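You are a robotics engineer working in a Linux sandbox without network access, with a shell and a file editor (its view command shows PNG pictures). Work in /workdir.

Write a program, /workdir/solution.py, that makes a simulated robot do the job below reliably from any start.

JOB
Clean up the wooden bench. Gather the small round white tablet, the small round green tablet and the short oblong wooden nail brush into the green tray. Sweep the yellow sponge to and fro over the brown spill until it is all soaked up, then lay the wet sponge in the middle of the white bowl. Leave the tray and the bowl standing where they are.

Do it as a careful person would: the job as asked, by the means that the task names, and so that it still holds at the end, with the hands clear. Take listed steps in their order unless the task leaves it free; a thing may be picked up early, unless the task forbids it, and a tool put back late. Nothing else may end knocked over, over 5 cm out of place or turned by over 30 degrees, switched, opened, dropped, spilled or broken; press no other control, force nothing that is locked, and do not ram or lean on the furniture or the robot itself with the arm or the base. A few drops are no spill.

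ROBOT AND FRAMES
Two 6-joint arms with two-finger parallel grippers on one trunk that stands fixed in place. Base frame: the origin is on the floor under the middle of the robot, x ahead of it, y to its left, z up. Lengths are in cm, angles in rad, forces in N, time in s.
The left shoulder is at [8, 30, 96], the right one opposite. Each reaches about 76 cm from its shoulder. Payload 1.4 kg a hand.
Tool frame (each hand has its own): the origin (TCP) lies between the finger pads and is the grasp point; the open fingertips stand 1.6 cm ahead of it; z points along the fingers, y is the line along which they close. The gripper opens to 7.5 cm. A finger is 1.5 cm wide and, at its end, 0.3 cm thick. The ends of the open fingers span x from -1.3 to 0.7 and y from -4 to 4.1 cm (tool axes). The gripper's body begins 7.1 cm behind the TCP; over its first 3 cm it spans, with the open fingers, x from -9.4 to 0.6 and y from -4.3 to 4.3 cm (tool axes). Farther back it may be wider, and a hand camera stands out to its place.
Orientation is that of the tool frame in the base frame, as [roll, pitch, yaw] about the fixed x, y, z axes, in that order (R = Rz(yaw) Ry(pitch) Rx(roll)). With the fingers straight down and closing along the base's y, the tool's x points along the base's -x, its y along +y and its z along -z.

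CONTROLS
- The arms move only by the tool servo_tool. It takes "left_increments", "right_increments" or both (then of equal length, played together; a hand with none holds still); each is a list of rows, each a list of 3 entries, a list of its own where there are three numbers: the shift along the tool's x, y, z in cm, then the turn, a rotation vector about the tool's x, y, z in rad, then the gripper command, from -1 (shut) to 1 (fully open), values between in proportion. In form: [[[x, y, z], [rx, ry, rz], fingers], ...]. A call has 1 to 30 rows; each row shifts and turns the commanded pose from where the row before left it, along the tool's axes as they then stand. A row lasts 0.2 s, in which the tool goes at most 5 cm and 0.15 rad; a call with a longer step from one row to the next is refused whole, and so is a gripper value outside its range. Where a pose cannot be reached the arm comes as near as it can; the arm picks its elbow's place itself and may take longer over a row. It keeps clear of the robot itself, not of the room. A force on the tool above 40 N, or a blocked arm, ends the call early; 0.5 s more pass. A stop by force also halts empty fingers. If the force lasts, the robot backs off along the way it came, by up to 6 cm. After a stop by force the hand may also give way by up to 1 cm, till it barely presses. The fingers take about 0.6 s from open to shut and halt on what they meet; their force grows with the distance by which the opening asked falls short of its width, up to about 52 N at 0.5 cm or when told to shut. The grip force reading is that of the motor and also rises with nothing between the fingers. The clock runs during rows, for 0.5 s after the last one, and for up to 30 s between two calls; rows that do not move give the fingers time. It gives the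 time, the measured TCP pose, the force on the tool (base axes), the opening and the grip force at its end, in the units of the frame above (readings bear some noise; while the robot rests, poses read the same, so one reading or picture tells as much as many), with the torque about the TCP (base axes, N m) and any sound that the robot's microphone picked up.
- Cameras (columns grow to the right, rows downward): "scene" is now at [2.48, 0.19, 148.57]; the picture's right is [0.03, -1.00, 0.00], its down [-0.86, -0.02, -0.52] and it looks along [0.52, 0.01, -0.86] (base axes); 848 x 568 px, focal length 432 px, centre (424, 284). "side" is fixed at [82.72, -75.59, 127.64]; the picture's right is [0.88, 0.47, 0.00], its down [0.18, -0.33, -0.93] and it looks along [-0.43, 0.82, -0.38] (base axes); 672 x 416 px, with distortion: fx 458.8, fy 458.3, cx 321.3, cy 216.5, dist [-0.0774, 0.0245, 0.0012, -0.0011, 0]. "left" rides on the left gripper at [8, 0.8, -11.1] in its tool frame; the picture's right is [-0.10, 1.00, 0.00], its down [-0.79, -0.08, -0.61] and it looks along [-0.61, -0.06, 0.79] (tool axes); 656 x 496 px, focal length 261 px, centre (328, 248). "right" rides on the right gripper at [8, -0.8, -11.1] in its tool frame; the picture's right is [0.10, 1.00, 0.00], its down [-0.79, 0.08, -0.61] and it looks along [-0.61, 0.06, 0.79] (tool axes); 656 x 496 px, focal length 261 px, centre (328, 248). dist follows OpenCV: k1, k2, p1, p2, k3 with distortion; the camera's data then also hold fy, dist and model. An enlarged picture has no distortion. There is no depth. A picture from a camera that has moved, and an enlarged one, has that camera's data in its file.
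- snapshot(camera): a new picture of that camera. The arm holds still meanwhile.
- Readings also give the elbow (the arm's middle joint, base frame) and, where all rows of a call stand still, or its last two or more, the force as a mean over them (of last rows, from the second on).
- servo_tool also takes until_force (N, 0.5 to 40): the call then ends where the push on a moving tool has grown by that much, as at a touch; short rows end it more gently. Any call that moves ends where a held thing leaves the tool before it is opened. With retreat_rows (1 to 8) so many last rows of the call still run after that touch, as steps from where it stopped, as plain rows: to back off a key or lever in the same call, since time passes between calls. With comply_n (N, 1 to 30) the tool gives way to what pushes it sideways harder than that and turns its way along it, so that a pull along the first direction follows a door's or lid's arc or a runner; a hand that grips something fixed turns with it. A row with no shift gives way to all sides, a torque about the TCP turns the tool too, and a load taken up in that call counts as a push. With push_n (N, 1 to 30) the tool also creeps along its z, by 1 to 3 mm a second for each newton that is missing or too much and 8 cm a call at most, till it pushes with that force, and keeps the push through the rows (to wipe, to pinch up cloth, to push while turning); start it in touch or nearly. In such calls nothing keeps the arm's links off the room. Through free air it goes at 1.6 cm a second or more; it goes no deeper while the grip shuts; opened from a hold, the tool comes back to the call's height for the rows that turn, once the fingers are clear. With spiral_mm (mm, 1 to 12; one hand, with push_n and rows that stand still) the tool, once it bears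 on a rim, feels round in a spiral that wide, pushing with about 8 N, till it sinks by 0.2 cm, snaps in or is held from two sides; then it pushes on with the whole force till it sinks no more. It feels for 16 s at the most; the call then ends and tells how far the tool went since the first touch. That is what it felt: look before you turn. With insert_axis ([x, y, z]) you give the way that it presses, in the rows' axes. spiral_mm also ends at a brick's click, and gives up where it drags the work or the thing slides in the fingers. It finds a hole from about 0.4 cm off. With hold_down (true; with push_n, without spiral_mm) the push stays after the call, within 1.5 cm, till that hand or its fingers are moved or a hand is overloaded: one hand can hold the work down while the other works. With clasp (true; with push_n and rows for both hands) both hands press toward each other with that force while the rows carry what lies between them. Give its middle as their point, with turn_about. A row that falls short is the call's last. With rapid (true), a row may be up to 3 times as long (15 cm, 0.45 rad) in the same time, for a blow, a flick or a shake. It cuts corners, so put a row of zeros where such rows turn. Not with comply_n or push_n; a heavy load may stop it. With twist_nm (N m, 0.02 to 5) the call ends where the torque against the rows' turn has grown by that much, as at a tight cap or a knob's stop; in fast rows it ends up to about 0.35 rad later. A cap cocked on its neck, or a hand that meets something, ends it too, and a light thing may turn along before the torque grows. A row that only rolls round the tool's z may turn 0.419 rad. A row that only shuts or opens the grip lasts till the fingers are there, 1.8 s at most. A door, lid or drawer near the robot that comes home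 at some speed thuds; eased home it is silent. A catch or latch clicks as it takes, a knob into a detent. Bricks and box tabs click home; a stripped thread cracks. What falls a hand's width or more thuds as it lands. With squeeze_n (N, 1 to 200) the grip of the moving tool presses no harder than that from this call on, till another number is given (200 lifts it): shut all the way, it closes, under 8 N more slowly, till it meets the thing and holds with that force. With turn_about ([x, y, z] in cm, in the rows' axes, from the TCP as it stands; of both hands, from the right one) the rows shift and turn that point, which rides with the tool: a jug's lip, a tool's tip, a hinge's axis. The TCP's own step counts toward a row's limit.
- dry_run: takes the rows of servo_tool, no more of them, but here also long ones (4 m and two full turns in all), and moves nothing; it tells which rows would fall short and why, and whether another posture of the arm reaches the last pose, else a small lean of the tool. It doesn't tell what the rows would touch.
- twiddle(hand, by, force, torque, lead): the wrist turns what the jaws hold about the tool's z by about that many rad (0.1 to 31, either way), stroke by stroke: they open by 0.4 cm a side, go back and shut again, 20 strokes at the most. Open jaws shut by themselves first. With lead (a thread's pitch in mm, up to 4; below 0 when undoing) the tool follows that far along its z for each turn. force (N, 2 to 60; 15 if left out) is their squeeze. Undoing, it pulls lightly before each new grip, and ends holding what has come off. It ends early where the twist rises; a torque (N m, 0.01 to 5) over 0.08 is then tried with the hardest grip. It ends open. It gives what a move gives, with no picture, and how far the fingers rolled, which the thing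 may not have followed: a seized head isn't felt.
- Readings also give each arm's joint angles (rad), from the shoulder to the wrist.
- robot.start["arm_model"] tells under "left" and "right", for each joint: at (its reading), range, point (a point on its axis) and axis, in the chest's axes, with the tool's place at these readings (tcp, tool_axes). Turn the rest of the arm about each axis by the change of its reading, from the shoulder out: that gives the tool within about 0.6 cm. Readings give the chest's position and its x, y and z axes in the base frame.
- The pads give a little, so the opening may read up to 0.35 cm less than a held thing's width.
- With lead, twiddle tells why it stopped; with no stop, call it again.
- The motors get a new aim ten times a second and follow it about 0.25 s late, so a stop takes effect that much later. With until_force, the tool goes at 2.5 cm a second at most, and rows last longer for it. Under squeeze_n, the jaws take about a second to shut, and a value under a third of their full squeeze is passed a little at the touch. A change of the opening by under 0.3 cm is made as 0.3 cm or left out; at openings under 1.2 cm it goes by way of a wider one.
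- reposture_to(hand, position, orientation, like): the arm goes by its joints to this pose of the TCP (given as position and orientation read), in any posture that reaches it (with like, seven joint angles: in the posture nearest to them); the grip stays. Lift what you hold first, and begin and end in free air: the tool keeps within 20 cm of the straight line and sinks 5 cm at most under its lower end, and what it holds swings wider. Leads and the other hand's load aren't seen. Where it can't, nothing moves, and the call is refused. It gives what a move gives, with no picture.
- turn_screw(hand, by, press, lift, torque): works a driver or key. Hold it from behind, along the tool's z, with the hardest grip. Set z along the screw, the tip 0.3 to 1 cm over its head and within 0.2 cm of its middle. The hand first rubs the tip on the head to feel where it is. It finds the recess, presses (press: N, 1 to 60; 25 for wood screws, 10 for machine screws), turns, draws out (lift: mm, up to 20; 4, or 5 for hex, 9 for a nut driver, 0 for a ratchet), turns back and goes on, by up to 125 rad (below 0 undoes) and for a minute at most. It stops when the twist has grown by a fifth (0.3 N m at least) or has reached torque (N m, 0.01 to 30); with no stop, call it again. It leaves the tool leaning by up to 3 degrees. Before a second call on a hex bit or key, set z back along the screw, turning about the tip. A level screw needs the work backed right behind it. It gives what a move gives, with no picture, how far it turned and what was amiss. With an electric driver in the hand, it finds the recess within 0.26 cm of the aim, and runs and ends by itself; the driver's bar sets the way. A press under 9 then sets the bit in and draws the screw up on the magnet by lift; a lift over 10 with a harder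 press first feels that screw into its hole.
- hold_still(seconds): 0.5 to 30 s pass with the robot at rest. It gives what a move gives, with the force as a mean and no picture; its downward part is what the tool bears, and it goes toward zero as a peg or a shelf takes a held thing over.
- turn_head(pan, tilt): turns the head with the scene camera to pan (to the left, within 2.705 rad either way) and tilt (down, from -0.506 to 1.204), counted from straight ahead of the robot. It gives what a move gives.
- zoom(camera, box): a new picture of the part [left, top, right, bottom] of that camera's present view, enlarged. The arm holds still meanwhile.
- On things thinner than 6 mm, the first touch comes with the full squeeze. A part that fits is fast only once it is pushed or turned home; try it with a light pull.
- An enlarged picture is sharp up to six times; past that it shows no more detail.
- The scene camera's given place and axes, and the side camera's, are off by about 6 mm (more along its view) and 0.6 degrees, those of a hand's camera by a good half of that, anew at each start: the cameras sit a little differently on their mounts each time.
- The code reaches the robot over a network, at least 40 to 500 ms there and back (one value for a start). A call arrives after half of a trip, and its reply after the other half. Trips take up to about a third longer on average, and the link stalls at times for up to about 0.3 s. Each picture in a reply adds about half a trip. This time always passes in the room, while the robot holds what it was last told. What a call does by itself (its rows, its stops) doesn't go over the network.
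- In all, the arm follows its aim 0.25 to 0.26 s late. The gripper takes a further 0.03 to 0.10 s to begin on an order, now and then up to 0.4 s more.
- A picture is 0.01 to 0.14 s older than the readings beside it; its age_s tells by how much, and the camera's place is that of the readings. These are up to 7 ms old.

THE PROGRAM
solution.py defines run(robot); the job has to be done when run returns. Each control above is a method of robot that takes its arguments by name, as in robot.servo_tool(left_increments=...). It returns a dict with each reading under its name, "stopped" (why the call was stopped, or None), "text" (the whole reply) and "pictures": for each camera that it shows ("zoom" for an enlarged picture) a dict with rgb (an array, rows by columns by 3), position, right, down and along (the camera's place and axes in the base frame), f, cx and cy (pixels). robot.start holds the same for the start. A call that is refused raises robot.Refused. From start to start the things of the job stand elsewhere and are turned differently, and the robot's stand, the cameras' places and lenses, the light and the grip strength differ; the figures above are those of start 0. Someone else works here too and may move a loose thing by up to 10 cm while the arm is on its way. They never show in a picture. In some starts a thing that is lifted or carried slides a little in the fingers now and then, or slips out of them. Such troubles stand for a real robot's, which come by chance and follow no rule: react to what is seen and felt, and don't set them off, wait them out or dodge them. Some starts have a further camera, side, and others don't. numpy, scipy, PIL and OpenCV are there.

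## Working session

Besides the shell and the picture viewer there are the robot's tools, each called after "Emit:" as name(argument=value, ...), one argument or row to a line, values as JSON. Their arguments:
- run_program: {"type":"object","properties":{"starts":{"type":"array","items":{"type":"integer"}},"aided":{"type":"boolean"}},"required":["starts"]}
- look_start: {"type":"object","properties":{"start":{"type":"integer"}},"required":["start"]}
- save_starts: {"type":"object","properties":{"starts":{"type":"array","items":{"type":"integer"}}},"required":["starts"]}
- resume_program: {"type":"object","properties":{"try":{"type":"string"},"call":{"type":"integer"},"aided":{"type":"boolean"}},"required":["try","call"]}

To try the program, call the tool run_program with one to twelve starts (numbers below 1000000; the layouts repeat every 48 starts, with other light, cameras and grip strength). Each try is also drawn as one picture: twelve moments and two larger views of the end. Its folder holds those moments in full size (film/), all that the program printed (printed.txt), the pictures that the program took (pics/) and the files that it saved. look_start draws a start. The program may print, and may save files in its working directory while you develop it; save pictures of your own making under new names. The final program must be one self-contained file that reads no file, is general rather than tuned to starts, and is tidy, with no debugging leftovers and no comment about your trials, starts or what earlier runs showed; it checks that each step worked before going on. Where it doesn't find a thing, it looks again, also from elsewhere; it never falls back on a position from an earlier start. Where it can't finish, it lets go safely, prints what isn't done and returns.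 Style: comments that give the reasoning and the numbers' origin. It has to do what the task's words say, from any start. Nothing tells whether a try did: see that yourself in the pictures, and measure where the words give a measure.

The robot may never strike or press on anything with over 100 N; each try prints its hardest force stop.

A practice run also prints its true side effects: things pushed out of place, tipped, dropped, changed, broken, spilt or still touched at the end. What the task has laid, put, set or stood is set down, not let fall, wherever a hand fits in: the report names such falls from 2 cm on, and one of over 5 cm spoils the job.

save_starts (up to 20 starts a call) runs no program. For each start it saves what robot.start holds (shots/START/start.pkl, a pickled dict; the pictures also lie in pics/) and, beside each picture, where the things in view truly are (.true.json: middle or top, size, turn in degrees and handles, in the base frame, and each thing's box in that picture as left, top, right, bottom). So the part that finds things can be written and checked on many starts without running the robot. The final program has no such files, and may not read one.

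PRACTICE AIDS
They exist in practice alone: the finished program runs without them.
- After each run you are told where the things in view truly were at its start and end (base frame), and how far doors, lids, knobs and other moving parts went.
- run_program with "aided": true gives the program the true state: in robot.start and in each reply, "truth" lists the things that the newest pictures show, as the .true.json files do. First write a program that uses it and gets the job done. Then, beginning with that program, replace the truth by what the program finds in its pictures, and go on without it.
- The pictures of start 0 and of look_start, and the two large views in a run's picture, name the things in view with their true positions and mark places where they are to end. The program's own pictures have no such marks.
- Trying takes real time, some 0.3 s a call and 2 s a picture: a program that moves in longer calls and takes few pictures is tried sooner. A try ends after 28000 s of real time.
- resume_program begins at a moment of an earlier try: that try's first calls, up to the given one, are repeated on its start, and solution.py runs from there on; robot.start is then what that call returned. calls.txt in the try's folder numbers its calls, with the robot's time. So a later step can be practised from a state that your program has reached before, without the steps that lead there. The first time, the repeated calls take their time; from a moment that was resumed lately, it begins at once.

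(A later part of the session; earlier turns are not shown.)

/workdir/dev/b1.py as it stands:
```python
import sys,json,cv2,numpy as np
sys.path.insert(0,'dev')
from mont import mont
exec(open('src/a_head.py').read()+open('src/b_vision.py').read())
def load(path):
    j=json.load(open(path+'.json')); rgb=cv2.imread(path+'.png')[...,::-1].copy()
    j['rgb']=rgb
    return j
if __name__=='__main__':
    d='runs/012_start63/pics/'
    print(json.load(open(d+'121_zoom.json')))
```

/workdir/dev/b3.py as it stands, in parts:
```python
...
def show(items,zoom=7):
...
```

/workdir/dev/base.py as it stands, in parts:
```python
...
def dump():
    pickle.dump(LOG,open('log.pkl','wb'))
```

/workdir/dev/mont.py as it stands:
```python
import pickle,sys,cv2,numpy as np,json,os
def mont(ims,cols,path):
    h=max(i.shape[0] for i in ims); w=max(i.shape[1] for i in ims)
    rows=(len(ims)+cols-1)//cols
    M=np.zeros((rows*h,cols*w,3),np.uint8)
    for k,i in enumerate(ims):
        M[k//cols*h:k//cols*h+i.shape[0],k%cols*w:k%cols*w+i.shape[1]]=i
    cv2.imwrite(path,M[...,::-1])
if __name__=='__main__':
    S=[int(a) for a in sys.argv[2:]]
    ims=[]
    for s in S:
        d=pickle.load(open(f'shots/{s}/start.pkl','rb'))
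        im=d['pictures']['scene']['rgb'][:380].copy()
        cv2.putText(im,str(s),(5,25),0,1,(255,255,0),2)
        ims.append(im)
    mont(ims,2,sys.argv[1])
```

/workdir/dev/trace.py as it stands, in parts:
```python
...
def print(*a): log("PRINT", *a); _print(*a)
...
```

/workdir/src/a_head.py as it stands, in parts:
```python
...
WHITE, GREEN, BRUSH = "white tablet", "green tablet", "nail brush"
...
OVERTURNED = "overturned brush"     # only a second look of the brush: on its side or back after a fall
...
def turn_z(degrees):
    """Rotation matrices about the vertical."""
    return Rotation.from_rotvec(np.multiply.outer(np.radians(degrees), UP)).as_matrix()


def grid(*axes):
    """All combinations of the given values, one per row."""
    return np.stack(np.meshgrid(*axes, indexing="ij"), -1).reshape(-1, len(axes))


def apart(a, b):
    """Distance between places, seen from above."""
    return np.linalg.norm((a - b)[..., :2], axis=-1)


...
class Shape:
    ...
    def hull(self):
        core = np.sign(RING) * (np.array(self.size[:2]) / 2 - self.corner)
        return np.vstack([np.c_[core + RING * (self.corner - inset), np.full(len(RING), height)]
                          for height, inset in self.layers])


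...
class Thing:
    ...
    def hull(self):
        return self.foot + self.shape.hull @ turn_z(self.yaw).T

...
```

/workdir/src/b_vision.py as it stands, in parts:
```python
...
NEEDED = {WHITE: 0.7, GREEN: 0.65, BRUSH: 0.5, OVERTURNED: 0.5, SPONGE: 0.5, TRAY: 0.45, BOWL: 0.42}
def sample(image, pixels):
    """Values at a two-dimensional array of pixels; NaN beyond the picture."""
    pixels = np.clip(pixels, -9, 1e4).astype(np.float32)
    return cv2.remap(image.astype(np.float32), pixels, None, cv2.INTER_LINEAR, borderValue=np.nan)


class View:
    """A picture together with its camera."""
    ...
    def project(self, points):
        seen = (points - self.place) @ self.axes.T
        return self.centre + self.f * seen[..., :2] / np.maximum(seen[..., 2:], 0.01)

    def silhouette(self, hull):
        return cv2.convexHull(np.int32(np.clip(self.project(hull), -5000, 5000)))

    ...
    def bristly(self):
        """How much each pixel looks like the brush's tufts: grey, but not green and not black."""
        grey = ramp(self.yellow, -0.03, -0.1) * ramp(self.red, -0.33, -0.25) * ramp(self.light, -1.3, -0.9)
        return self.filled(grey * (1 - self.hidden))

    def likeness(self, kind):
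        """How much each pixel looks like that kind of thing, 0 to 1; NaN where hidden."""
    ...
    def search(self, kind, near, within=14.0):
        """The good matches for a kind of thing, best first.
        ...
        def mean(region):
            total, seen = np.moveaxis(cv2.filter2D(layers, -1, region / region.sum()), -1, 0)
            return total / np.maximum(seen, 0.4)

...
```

View /workdir/dev/a.png

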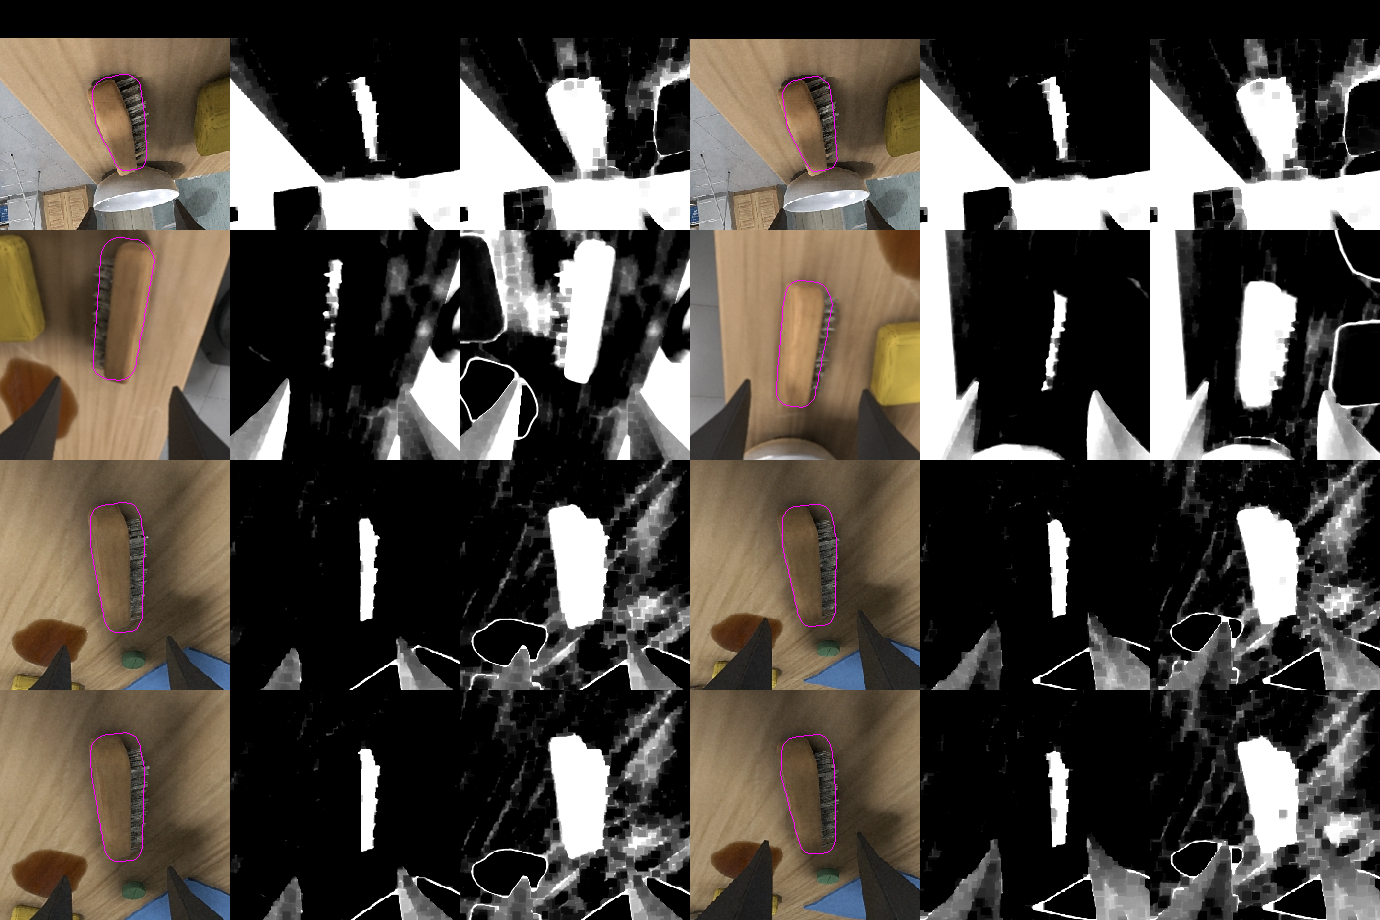

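```bash
cd /workdir && cat dev/b4.py; ls runs; nproc; ls runs/012_start59 runs/012_start59/pics | head -80
```

```text
import os; os.environ['OMP_NUM_THREADS']='1'; os.environ['OPENBLAS_NUM_THREADS']='1'
import sys,glob,pickle; sys.path.insert(0,'dev')
from b1 import *
from multiprocessing import Pool
cv2.setNumThreads(1)
def one(f):
    hand='left' in f or 'right' in f
    v=View(load(f[:-4]),hand); t=v.search(BRUSH,None); b=v.search(OVERTURNED,None)
    if not b: return None
    top=grid(np.linspace(-3,3,13),[-1.15,-.85,.85,1.15],[3.1]).reshape(13,4,3)
    g=np.nan_to_num(sample(v.bristly(),v.project(b.foot+top@turn_z(b.yaw).T)))
    m=np.zeros_like(v.hidden); cv2.fillConvexPoly(m,cv2.convexHull(np.int32(v.project(b.hull()))),1)
    wood=np.nan_to_num(v.likeness(BRUSH))[m>0].mean() if m.any() else 0
    return f,b.foot,b.match,g[:,:2].mean(),g[:,2:].mean(),wood,(apart(t.foot,b.foot) if t else -1),(t.match if t else 0)
if __name__=='__main__':
    F=[f for p in sys.argv[1:] for f in sorted(glob.glob(p+'/pics/*.png')) if 'side' not in f and '/000_' not in f]
    with Pool() as P: R=[r for r in P.map(one,F,4) if r]
    pickle.dump(R,open('dev/b4.pkl','wb')); print(len(F),len(R))
002_start0
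003_start0
004_start3
005_start13
005_start15
005_start17
005_start18
005_start2
005_start7
005_start9
006_start0
006_start7
007_start13
007_start2
007_start3
007_start4
007_start5
007_start6
007_start8
007_start9
008_start13
008_start15
008_start2
009_start10
009_start11
009_start12
009_start14
009_start16
009_start17
009_start18
009_start19
010_start48
010_start50
010_start51
010_start52
010_start53
010_start54
010_start55
010_start56
010_start57
010_start58
010_start61
010_start65
011_start58
012_start106
012_start59
012_start60
012_start62
012_start63
012_start64
012_start66
012_start67
013_start0
014_start101
014_start105
014_start111
014_start114
014_start98
014_start99
2
runs/012_start59:
calls.txt
film
film.png
log.txt
pics
printed.txt
solution.py

runs/012_start59/pics:
000_left.json
000_left.png
000_right.json
000_right.png
000_scene.json
000_scene.png
000_side.json
000_side.png
007_scene.json
007_scene.png
010_left.json
010_left.png
013_left.json
013_left.png
019_left.json
019_left.png
024_scene.json
024_scene.png
037_scene.json
037_scene.png
040_left.json
040_left.png
043_left.json
043_left.png
049_left.json
049_left.png
055_scene.json
055_scene.png
069_scene.json
069_scene.png
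072_left.json
072_left.png
076_left.json
076_left.png
086_scene.json
086_scene.png
099_scene.json
099_scene.png
100_zoom.json
100_zoom.png
102_right.json
102_right.png
106_right.json
106_right.png
130_zoom.json
130_zoom.png
131_right.json
131_right.png
145_scene.json
145_scene.png
146_zoom.json
146_zoom.png
```

```bash
cd /workdir && cat > dev/b4.py <<'EOF'
import os; os.environ['OMP_NUM_THREADS']='1'; os.environ['OPENBLAS_NUM_THREADS']='1'
import sys,glob,pickle; sys.path.insert(0,'dev')
from b1 import *
from multiprocessing import Pool
cv2.setNumThreads(1)
NEEDED[OVERTURNED]=0.3
def one(f):
    hand='left' in f or 'right' in f
    v=View(load(f[:-4]),hand); t=next(iter(v.search(BRUSH,None)),None); out=[]
    br=v.bristly(); wd=v.likeness(BRUSH)
    for b in v.search(OVERTURNED,None):
        top=grid(np.linspace(-3,3,13),[-1.75,-1.45,-1.15,-.85,.85,1.15,1.45,1.75],[3.1]).reshape(13,8,3)
        g=np.nan_to_num(sample(br,v.project(b.foot+top@turn_z(b.yaw).T))).mean(0)
        m=cv2.fillConvexPoly(np.zeros_like(v.hidden),v.silhouette(b.hull()),1)
        wood=np.nansum(wd*m)/max(m.sum(),1)
        out.append((f,b.foot,b.match,g,wood,(apart(t.foot,b.foot) if t else -1),(t.match if t else 0),b.yaw))
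    return out
if __name__=='__main__':
    F=[f for p in sys.argv[2:] for f in sorted(glob.glob(p+'/pics/*.png')) if 'side' not in f and '/000_' not in f]
    with Pool() as P: R=[r for o in P.map(one,F,4) for r in o]
    pickle.dump(R,open(sys.argv[1],'wb')); print(len(F),len(R))
EOF
time python dev/b4.py dev/neg.pkl 'runs/009*' 'runs/010*' 'runs/012*'; time python dev/b4.py dev/pos.pkl 'runs/013*' 'runs/014*'
```

```text
678 2155
257 847
real	3m38.869s
user	6m34.419s
sys	0m4.125s

real	1m22.452s
user	2m25.840s
sys	0m1.585s
```

```bash
cd /workdir && cat > dev/b5.py <<'EOF'
import pickle,numpy as np,sys
np.set_printoptions(precision=1,suppress=True,linewidth=200)
R=pickle.load(open(sys.argv[1],'rb')); mt=float(sys.argv[2]); gt=float(sys.argv[3])
for f,foot,m,g,wood,d,tm,yaw in R:
    if m>mt and g[1:7].max()>gt and wood>0.22 and d<3:
        print(f[5:].replace('/pics',''),foot[:2],int(yaw),'m %.2f'%m,g,'wood %.2f d %.1f tm %.2f'%(wood,d,tm))
EOF
python dev/b5.py dev/neg.pkl 0.35 0.4
```

```text
009_start10/055_left.png [52.2 -9.1] 35 m 0.41 [0.4 0.5 0.5 0.5 0.6 0.6 0.6 0.6] wood 0.34 d -1.0 tm 0.00
009_start11/049_left.png [ 55.  -12.5] 79 m 0.46 [0.  0.  0.  0.  0.4 0.4 0.5 0.5] wood 0.33 d -1.0 tm 0.00
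009_start11/049_left.png [52.5 -9.2] 18 m 0.38 [0.  0.  0.  0.  0.4 0.5 0.5 0.5] wood 0.27 d -1.0 tm 0.00
009_start11/129_right.png [68.3  5. ] 171 m 0.53 [0.5 0.5 0.5 0.5 0.5 0.6 0.6 0.6] wood 0.28 d -1.0 tm 0.00
009_start11/129_right.png [71.   5.5] 39 m 0.40 [0.2 0.5 0.6 0.7 1.  1.  0.8 0.7] wood 0.28 d -1.0 tm 0.00
009_start16/081_scene.png [78.7 19.9] 9 m 0.62 [0.  0.1 0.5 0.8 0.7 0.4 0.1 0. ] wood 0.35 d -1.0 tm 0.00
009_start16/081_scene.png [61.6 45.7] 106 m 0.61 [0.8 0.9 1.  1.  0.  0.  0.  0.1] wood 0.33 d -1.0 tm 0.00
009_start18/044_left.png [75.4 15.4] 3 m 0.40 [0.8 0.9 1.  1.  0.7 0.5 0.4 0.2] wood 0.29 d -1.0 tm 0.00
009_start18/044_left.png [74.3 15.1] 4 m 0.37 [0.9 1.  1.  1.  0.5 0.4 0.3 0.2] wood 0.29 d -1.0 tm 0.00
009_start19/010_left.png [49.6 -1.5] 144 m 0.35 [0.6 0.6 0.6 0.5 0.2 0.2 0.1 0.1] wood 0.46 d -1.0 tm 0.00
010_start48/057_left.png [76.4 15.2] 8 m 0.38 [0.8 0.8 0.6 0.2 0.  0.  0.  0. ] wood 0.26 d -1.0 tm 0.00
010_start51/128_right.png [65.8  7. ] 164 m 0.40 [0.5 0.6 0.6 0.6 0.6 0.6 0.6 0.5] wood 0.28 d -1.0 tm 0.00
010_start52/085_scene.png [78.8 20.6] 9 m 0.58 [0.  0.2 0.7 0.8 0.7 0.5 0.1 0. ] wood 0.32 d -1.0 tm 0.00
010_start52/114_left.png [76.6 19.8] 2 m 0.45 [0.7 0.9 0.8 0.8 0.  0.  0.  0. ] wood 0.24 d -1.0 tm 0.00
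010_start52/114_left.png [76.1 19.8] 2 m 0.45 [0.7 0.9 0.8 0.8 0.  0.  0.  0. ] wood 0.23 d -1.0 tm 0.00
010_start52/118_right.png [51.3 -8.3] 114 m 0.42 [0.  0.  0.  0.  0.4 0.4 0.4 0.2] wood 0.32 d -1.0 tm 0.00
010_start52/145_left.png [75.9 19.8] 3 m 0.46 [0.6 0.9 0.8 0.6 0.  0.  0.  0. ] wood 0.26 d -1.0 tm 0.00
010_start52/145_left.png [76.3 19.8] 3 m 0.45 [0.6 0.9 0.8 0.6 0.  0.  0.  0. ] wood 0.27 d -1.0 tm 0.00
010_start52/148_right.png [51.2 -8.4] 113 m 0.40 [0.  0.  0.  0.1 0.4 0.4 0.3 0.2] wood 0.31 d -1.0 tm 0.00
010_start54/060_scene.png [60.4 28.3] 44 m 0.59 [0.6 0.5 0.4 0.3 0.  0.  0.  0. ] wood 0.79 d 0.9 tm 0.82
010_start54/060_scene.png [61.3 26.2] 0 m 0.47 [0.8 0.8 0.8 0.7 0.6 0.4 0.3 0.2] wood 0.44 d 2.3 tm 0.82
010_start55/013_left.png [56.   0.3] 165 m 0.47 [0.  0.  0.  0.  0.  0.4 0.5 0.5] wood 0.74 d 2.3 tm 0.52
010_start55/013_left.png [56.2  0.2] 165 m 0.46 [0.  0.  0.  0.  0.  0.4 0.5 0.5] wood 0.75 d 2.4 tm 0.52
010_start55/019_left.png [57.1 -0. ] 164 m 0.44 [0.1 0.  0.  0.  0.  0.1 0.7 0.9] wood 0.73 d -1.0 tm 0.00
010_start55/019_left.png [55.3  0.3] 166 m 0.39 [0.1 0.  0.  0.  0.  0.6 0.8 0.9] wood 0.65 d -1.0 tm 0.00
010_start56/081_scene.png [53.1 38.8] 63 m 0.48 [0.  0.  0.  0.  0.6 0.7 0.7 0.7] wood 0.56 d 1.7 tm 0.85
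010_start58/145_scene.png [78.2 14.5] 8 m 0.58 [0.  0.  0.3 0.7 0.7 0.6 0.2 0. ] wood 0.25 d -1.0 tm 0.00
012_start106/055_left.png [52.6 -9.1] 48 m 0.38 [0.4 0.4 0.4 0.4 0.4 0.5 0.4 0.4] wood 0.33 d -1.0 tm 0.00
012_start59/131_right.png [71.3  8.5] 167 m 0.44 [0.5 0.6 0.6 0.6 0.6 0.6 0.7 0.6] wood 0.28 d -1.0 tm 0.00
012_start59/131_right.png [73.   7.9] 36 m 0.40 [0.1 0.4 0.5 0.6 1.  1.  0.9 0.8] wood 0.25 d -1.0 tm 0.00
012_start60/116_scene.png [56.2 40.9] 92 m 0.54 [0.9 1.  1.  0.9 0.3 0.4 0.5 0.6] wood 0.25 d -1.0 tm 0.00
012_start63/120_scene.png [41.5 -1.3] 146 m 0.73 [0.  0.2 0.7 0.9 0.8 0.2 0.  0. ] wood 0.33 d -1.0 tm 0.00
012_start63/120_scene.png [78.6 16.1] 12 m 0.53 [0.  0.2 0.6 0.9 0.7 0.4 0.2 0. ] wood 0.33 d -1.0 tm 0.00
012_start63/121_zoom.png [41.6 -1.2] 147 m 0.66 [0.  0.  0.5 1.  1.  0.7 0.1 0. ] wood 0.42 d -1.0 tm 0.00
012_start63/125_scene.png [41.4 -1.9] 145 m 0.76 [0.  0.3 0.8 1.  1.  0.5 0.  0. ] wood 0.34 d 0.7 tm 0.53
012_start63/128_left.png [42.1 -1.5] 146 m 0.62 [0.  0.  0.3 1.  1.  0.8 0.  0. ] wood 0.37 d 0.4 tm 0.68
012_start63/132_left.png [42.2 -1.3] 145 m 0.55 [0.  0.  0.  0.9 1.  1.  0.3 0. ] wood 0.38 d 0.2 tm 0.58
012_start63/141_scene.png [57.4 47.9] 18 m 0.65 [0.3 0.7 0.9 0.9 1.  1.  0.7 0.3] wood 0.50 d 1.4 tm 0.56
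012_start63/154_scene.png [50.4 41.3] 16 m 0.89 [0.  0.5 1.  1.  1.  0.5 0.  0. ] wood 0.44 d 0.8 tm 0.63
012_start63/199_scene.png [50.4 41.3] 15 m 0.90 [0.  0.5 1.  1.  1.  0.5 0.  0. ] wood 0.45 d 0.8 tm 0.63
012_start66/081_left.png [46.7  1. ] 76 m 0.57 [0.5 0.6 0.6 0.7 0.6 0.2 0.  0. ] wood 0.41 d 0.5 tm 0.53
012_start67/010_left.png [49.6 -1.3] 150 m 0.38 [0.5 0.6 0.6 0.5 0.3 0.2 0.2 0.2] wood 0.56 d -1.0 tm 0.00
012_start67/093_scene.png [58.4 39.7] 25 m 0.66 [0.  0.  0.  0.  0.6 0.7 0.7 0.8] wood 0.81 d 1.1 tm 0.76
012_start67/138_right.png [77.2  6.9] 153 m 0.43 [0.6 0.6 0.6 0.6 0.6 0.6 0.6 0.7] wood 0.28 d -1.0 tm 0.00
```

```bash
cd /workdir && python - <<'EOF'
import sys; sys.path.insert(0,'dev')
from b3 import *
show([('012_start66/pics/081_left',(46.7,1),76),('010_start55/pics/013_left',(56,0.3),165),('010_start55/pics/019_left',(57,0),165),('009_start16/pics/081_scene',(78.7,19.9),9),
('010_start54/pics/060_scene',(60.4,28.3),44),('012_start67/pics/010_left',(49.6,-1.3),150),('010_start58/pics/145_scene',(78.2,14.5),8),('010_start52/pics/118_right',(51.3,-8.3),114)],9)
EOF
```

```text
/pics/081_left (array([46.74,  0.98, 86.25]), array([ 1. , -0.2, -0. ])) (array([46.74,  0.98, 86.25]), np.float64(0.57)) [0.4 0.6 0.6 0.7 0.8 0.9 0.9 0.6 0.1 0.  0. ]
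/pics/013_left (array([53.93,  0.47, 85.65]), array([], dtype=float64)) (array([56.21,  0.24, 85.11]), np.float64(0.47)) [0.  0.  0.  0.  0.  0.  0.  0.  0.5 0.5 0.5]
/pics/019_left None (array([57.07, -0.01, 85.07]), np.float64(0.44)) [0.1 0.1 0.  0.  0.  0.  0.  0.  0.2 0.8 0.9]
pics/081_scene (array([78.7 , 19.92, 86.  ]), array([ 0.2, -1. , -0. ])) (array([ 78.44, -27.45,  86.  ]), np.float64(0.62)) [1. 1. 1. 1. 1. 1. 1. 1. 1. 1. 1.]
pics/060_scene (array([59.66, 27.81, 86.  ]), array([], dtype=float64)) (array([ 79.23, -31.72,  86.  ]), np.float64(0.61)) [1. 1. 1. 1. 1. 1. 1. 1. 1. 1. 1.]
/pics/010_left None (array([49.66, -1.48, 85.86]), np.float64(0.39)) [0.5 0.6 0.6 0.5 0.5 0.4 0.3 0.2 0.2 0.2 0.1]
pics/145_scene (array([78.16, 14.55, 86.  ]), array([-0.1,  1. ,  0. ])) (array([ 78.28, -32.37,  86.  ]), np.float64(0.61)) [1. 1. 1. 1. 1. 1. 1. 1. 1. 1. 1.]
pics/118_right None (array([51.19, -8.5 , 85.93]), np.float64(0.42)) [0.  0.  0.  0.  0.1 0.3 0.3 0.4 0.4 0.2 0.2]
```

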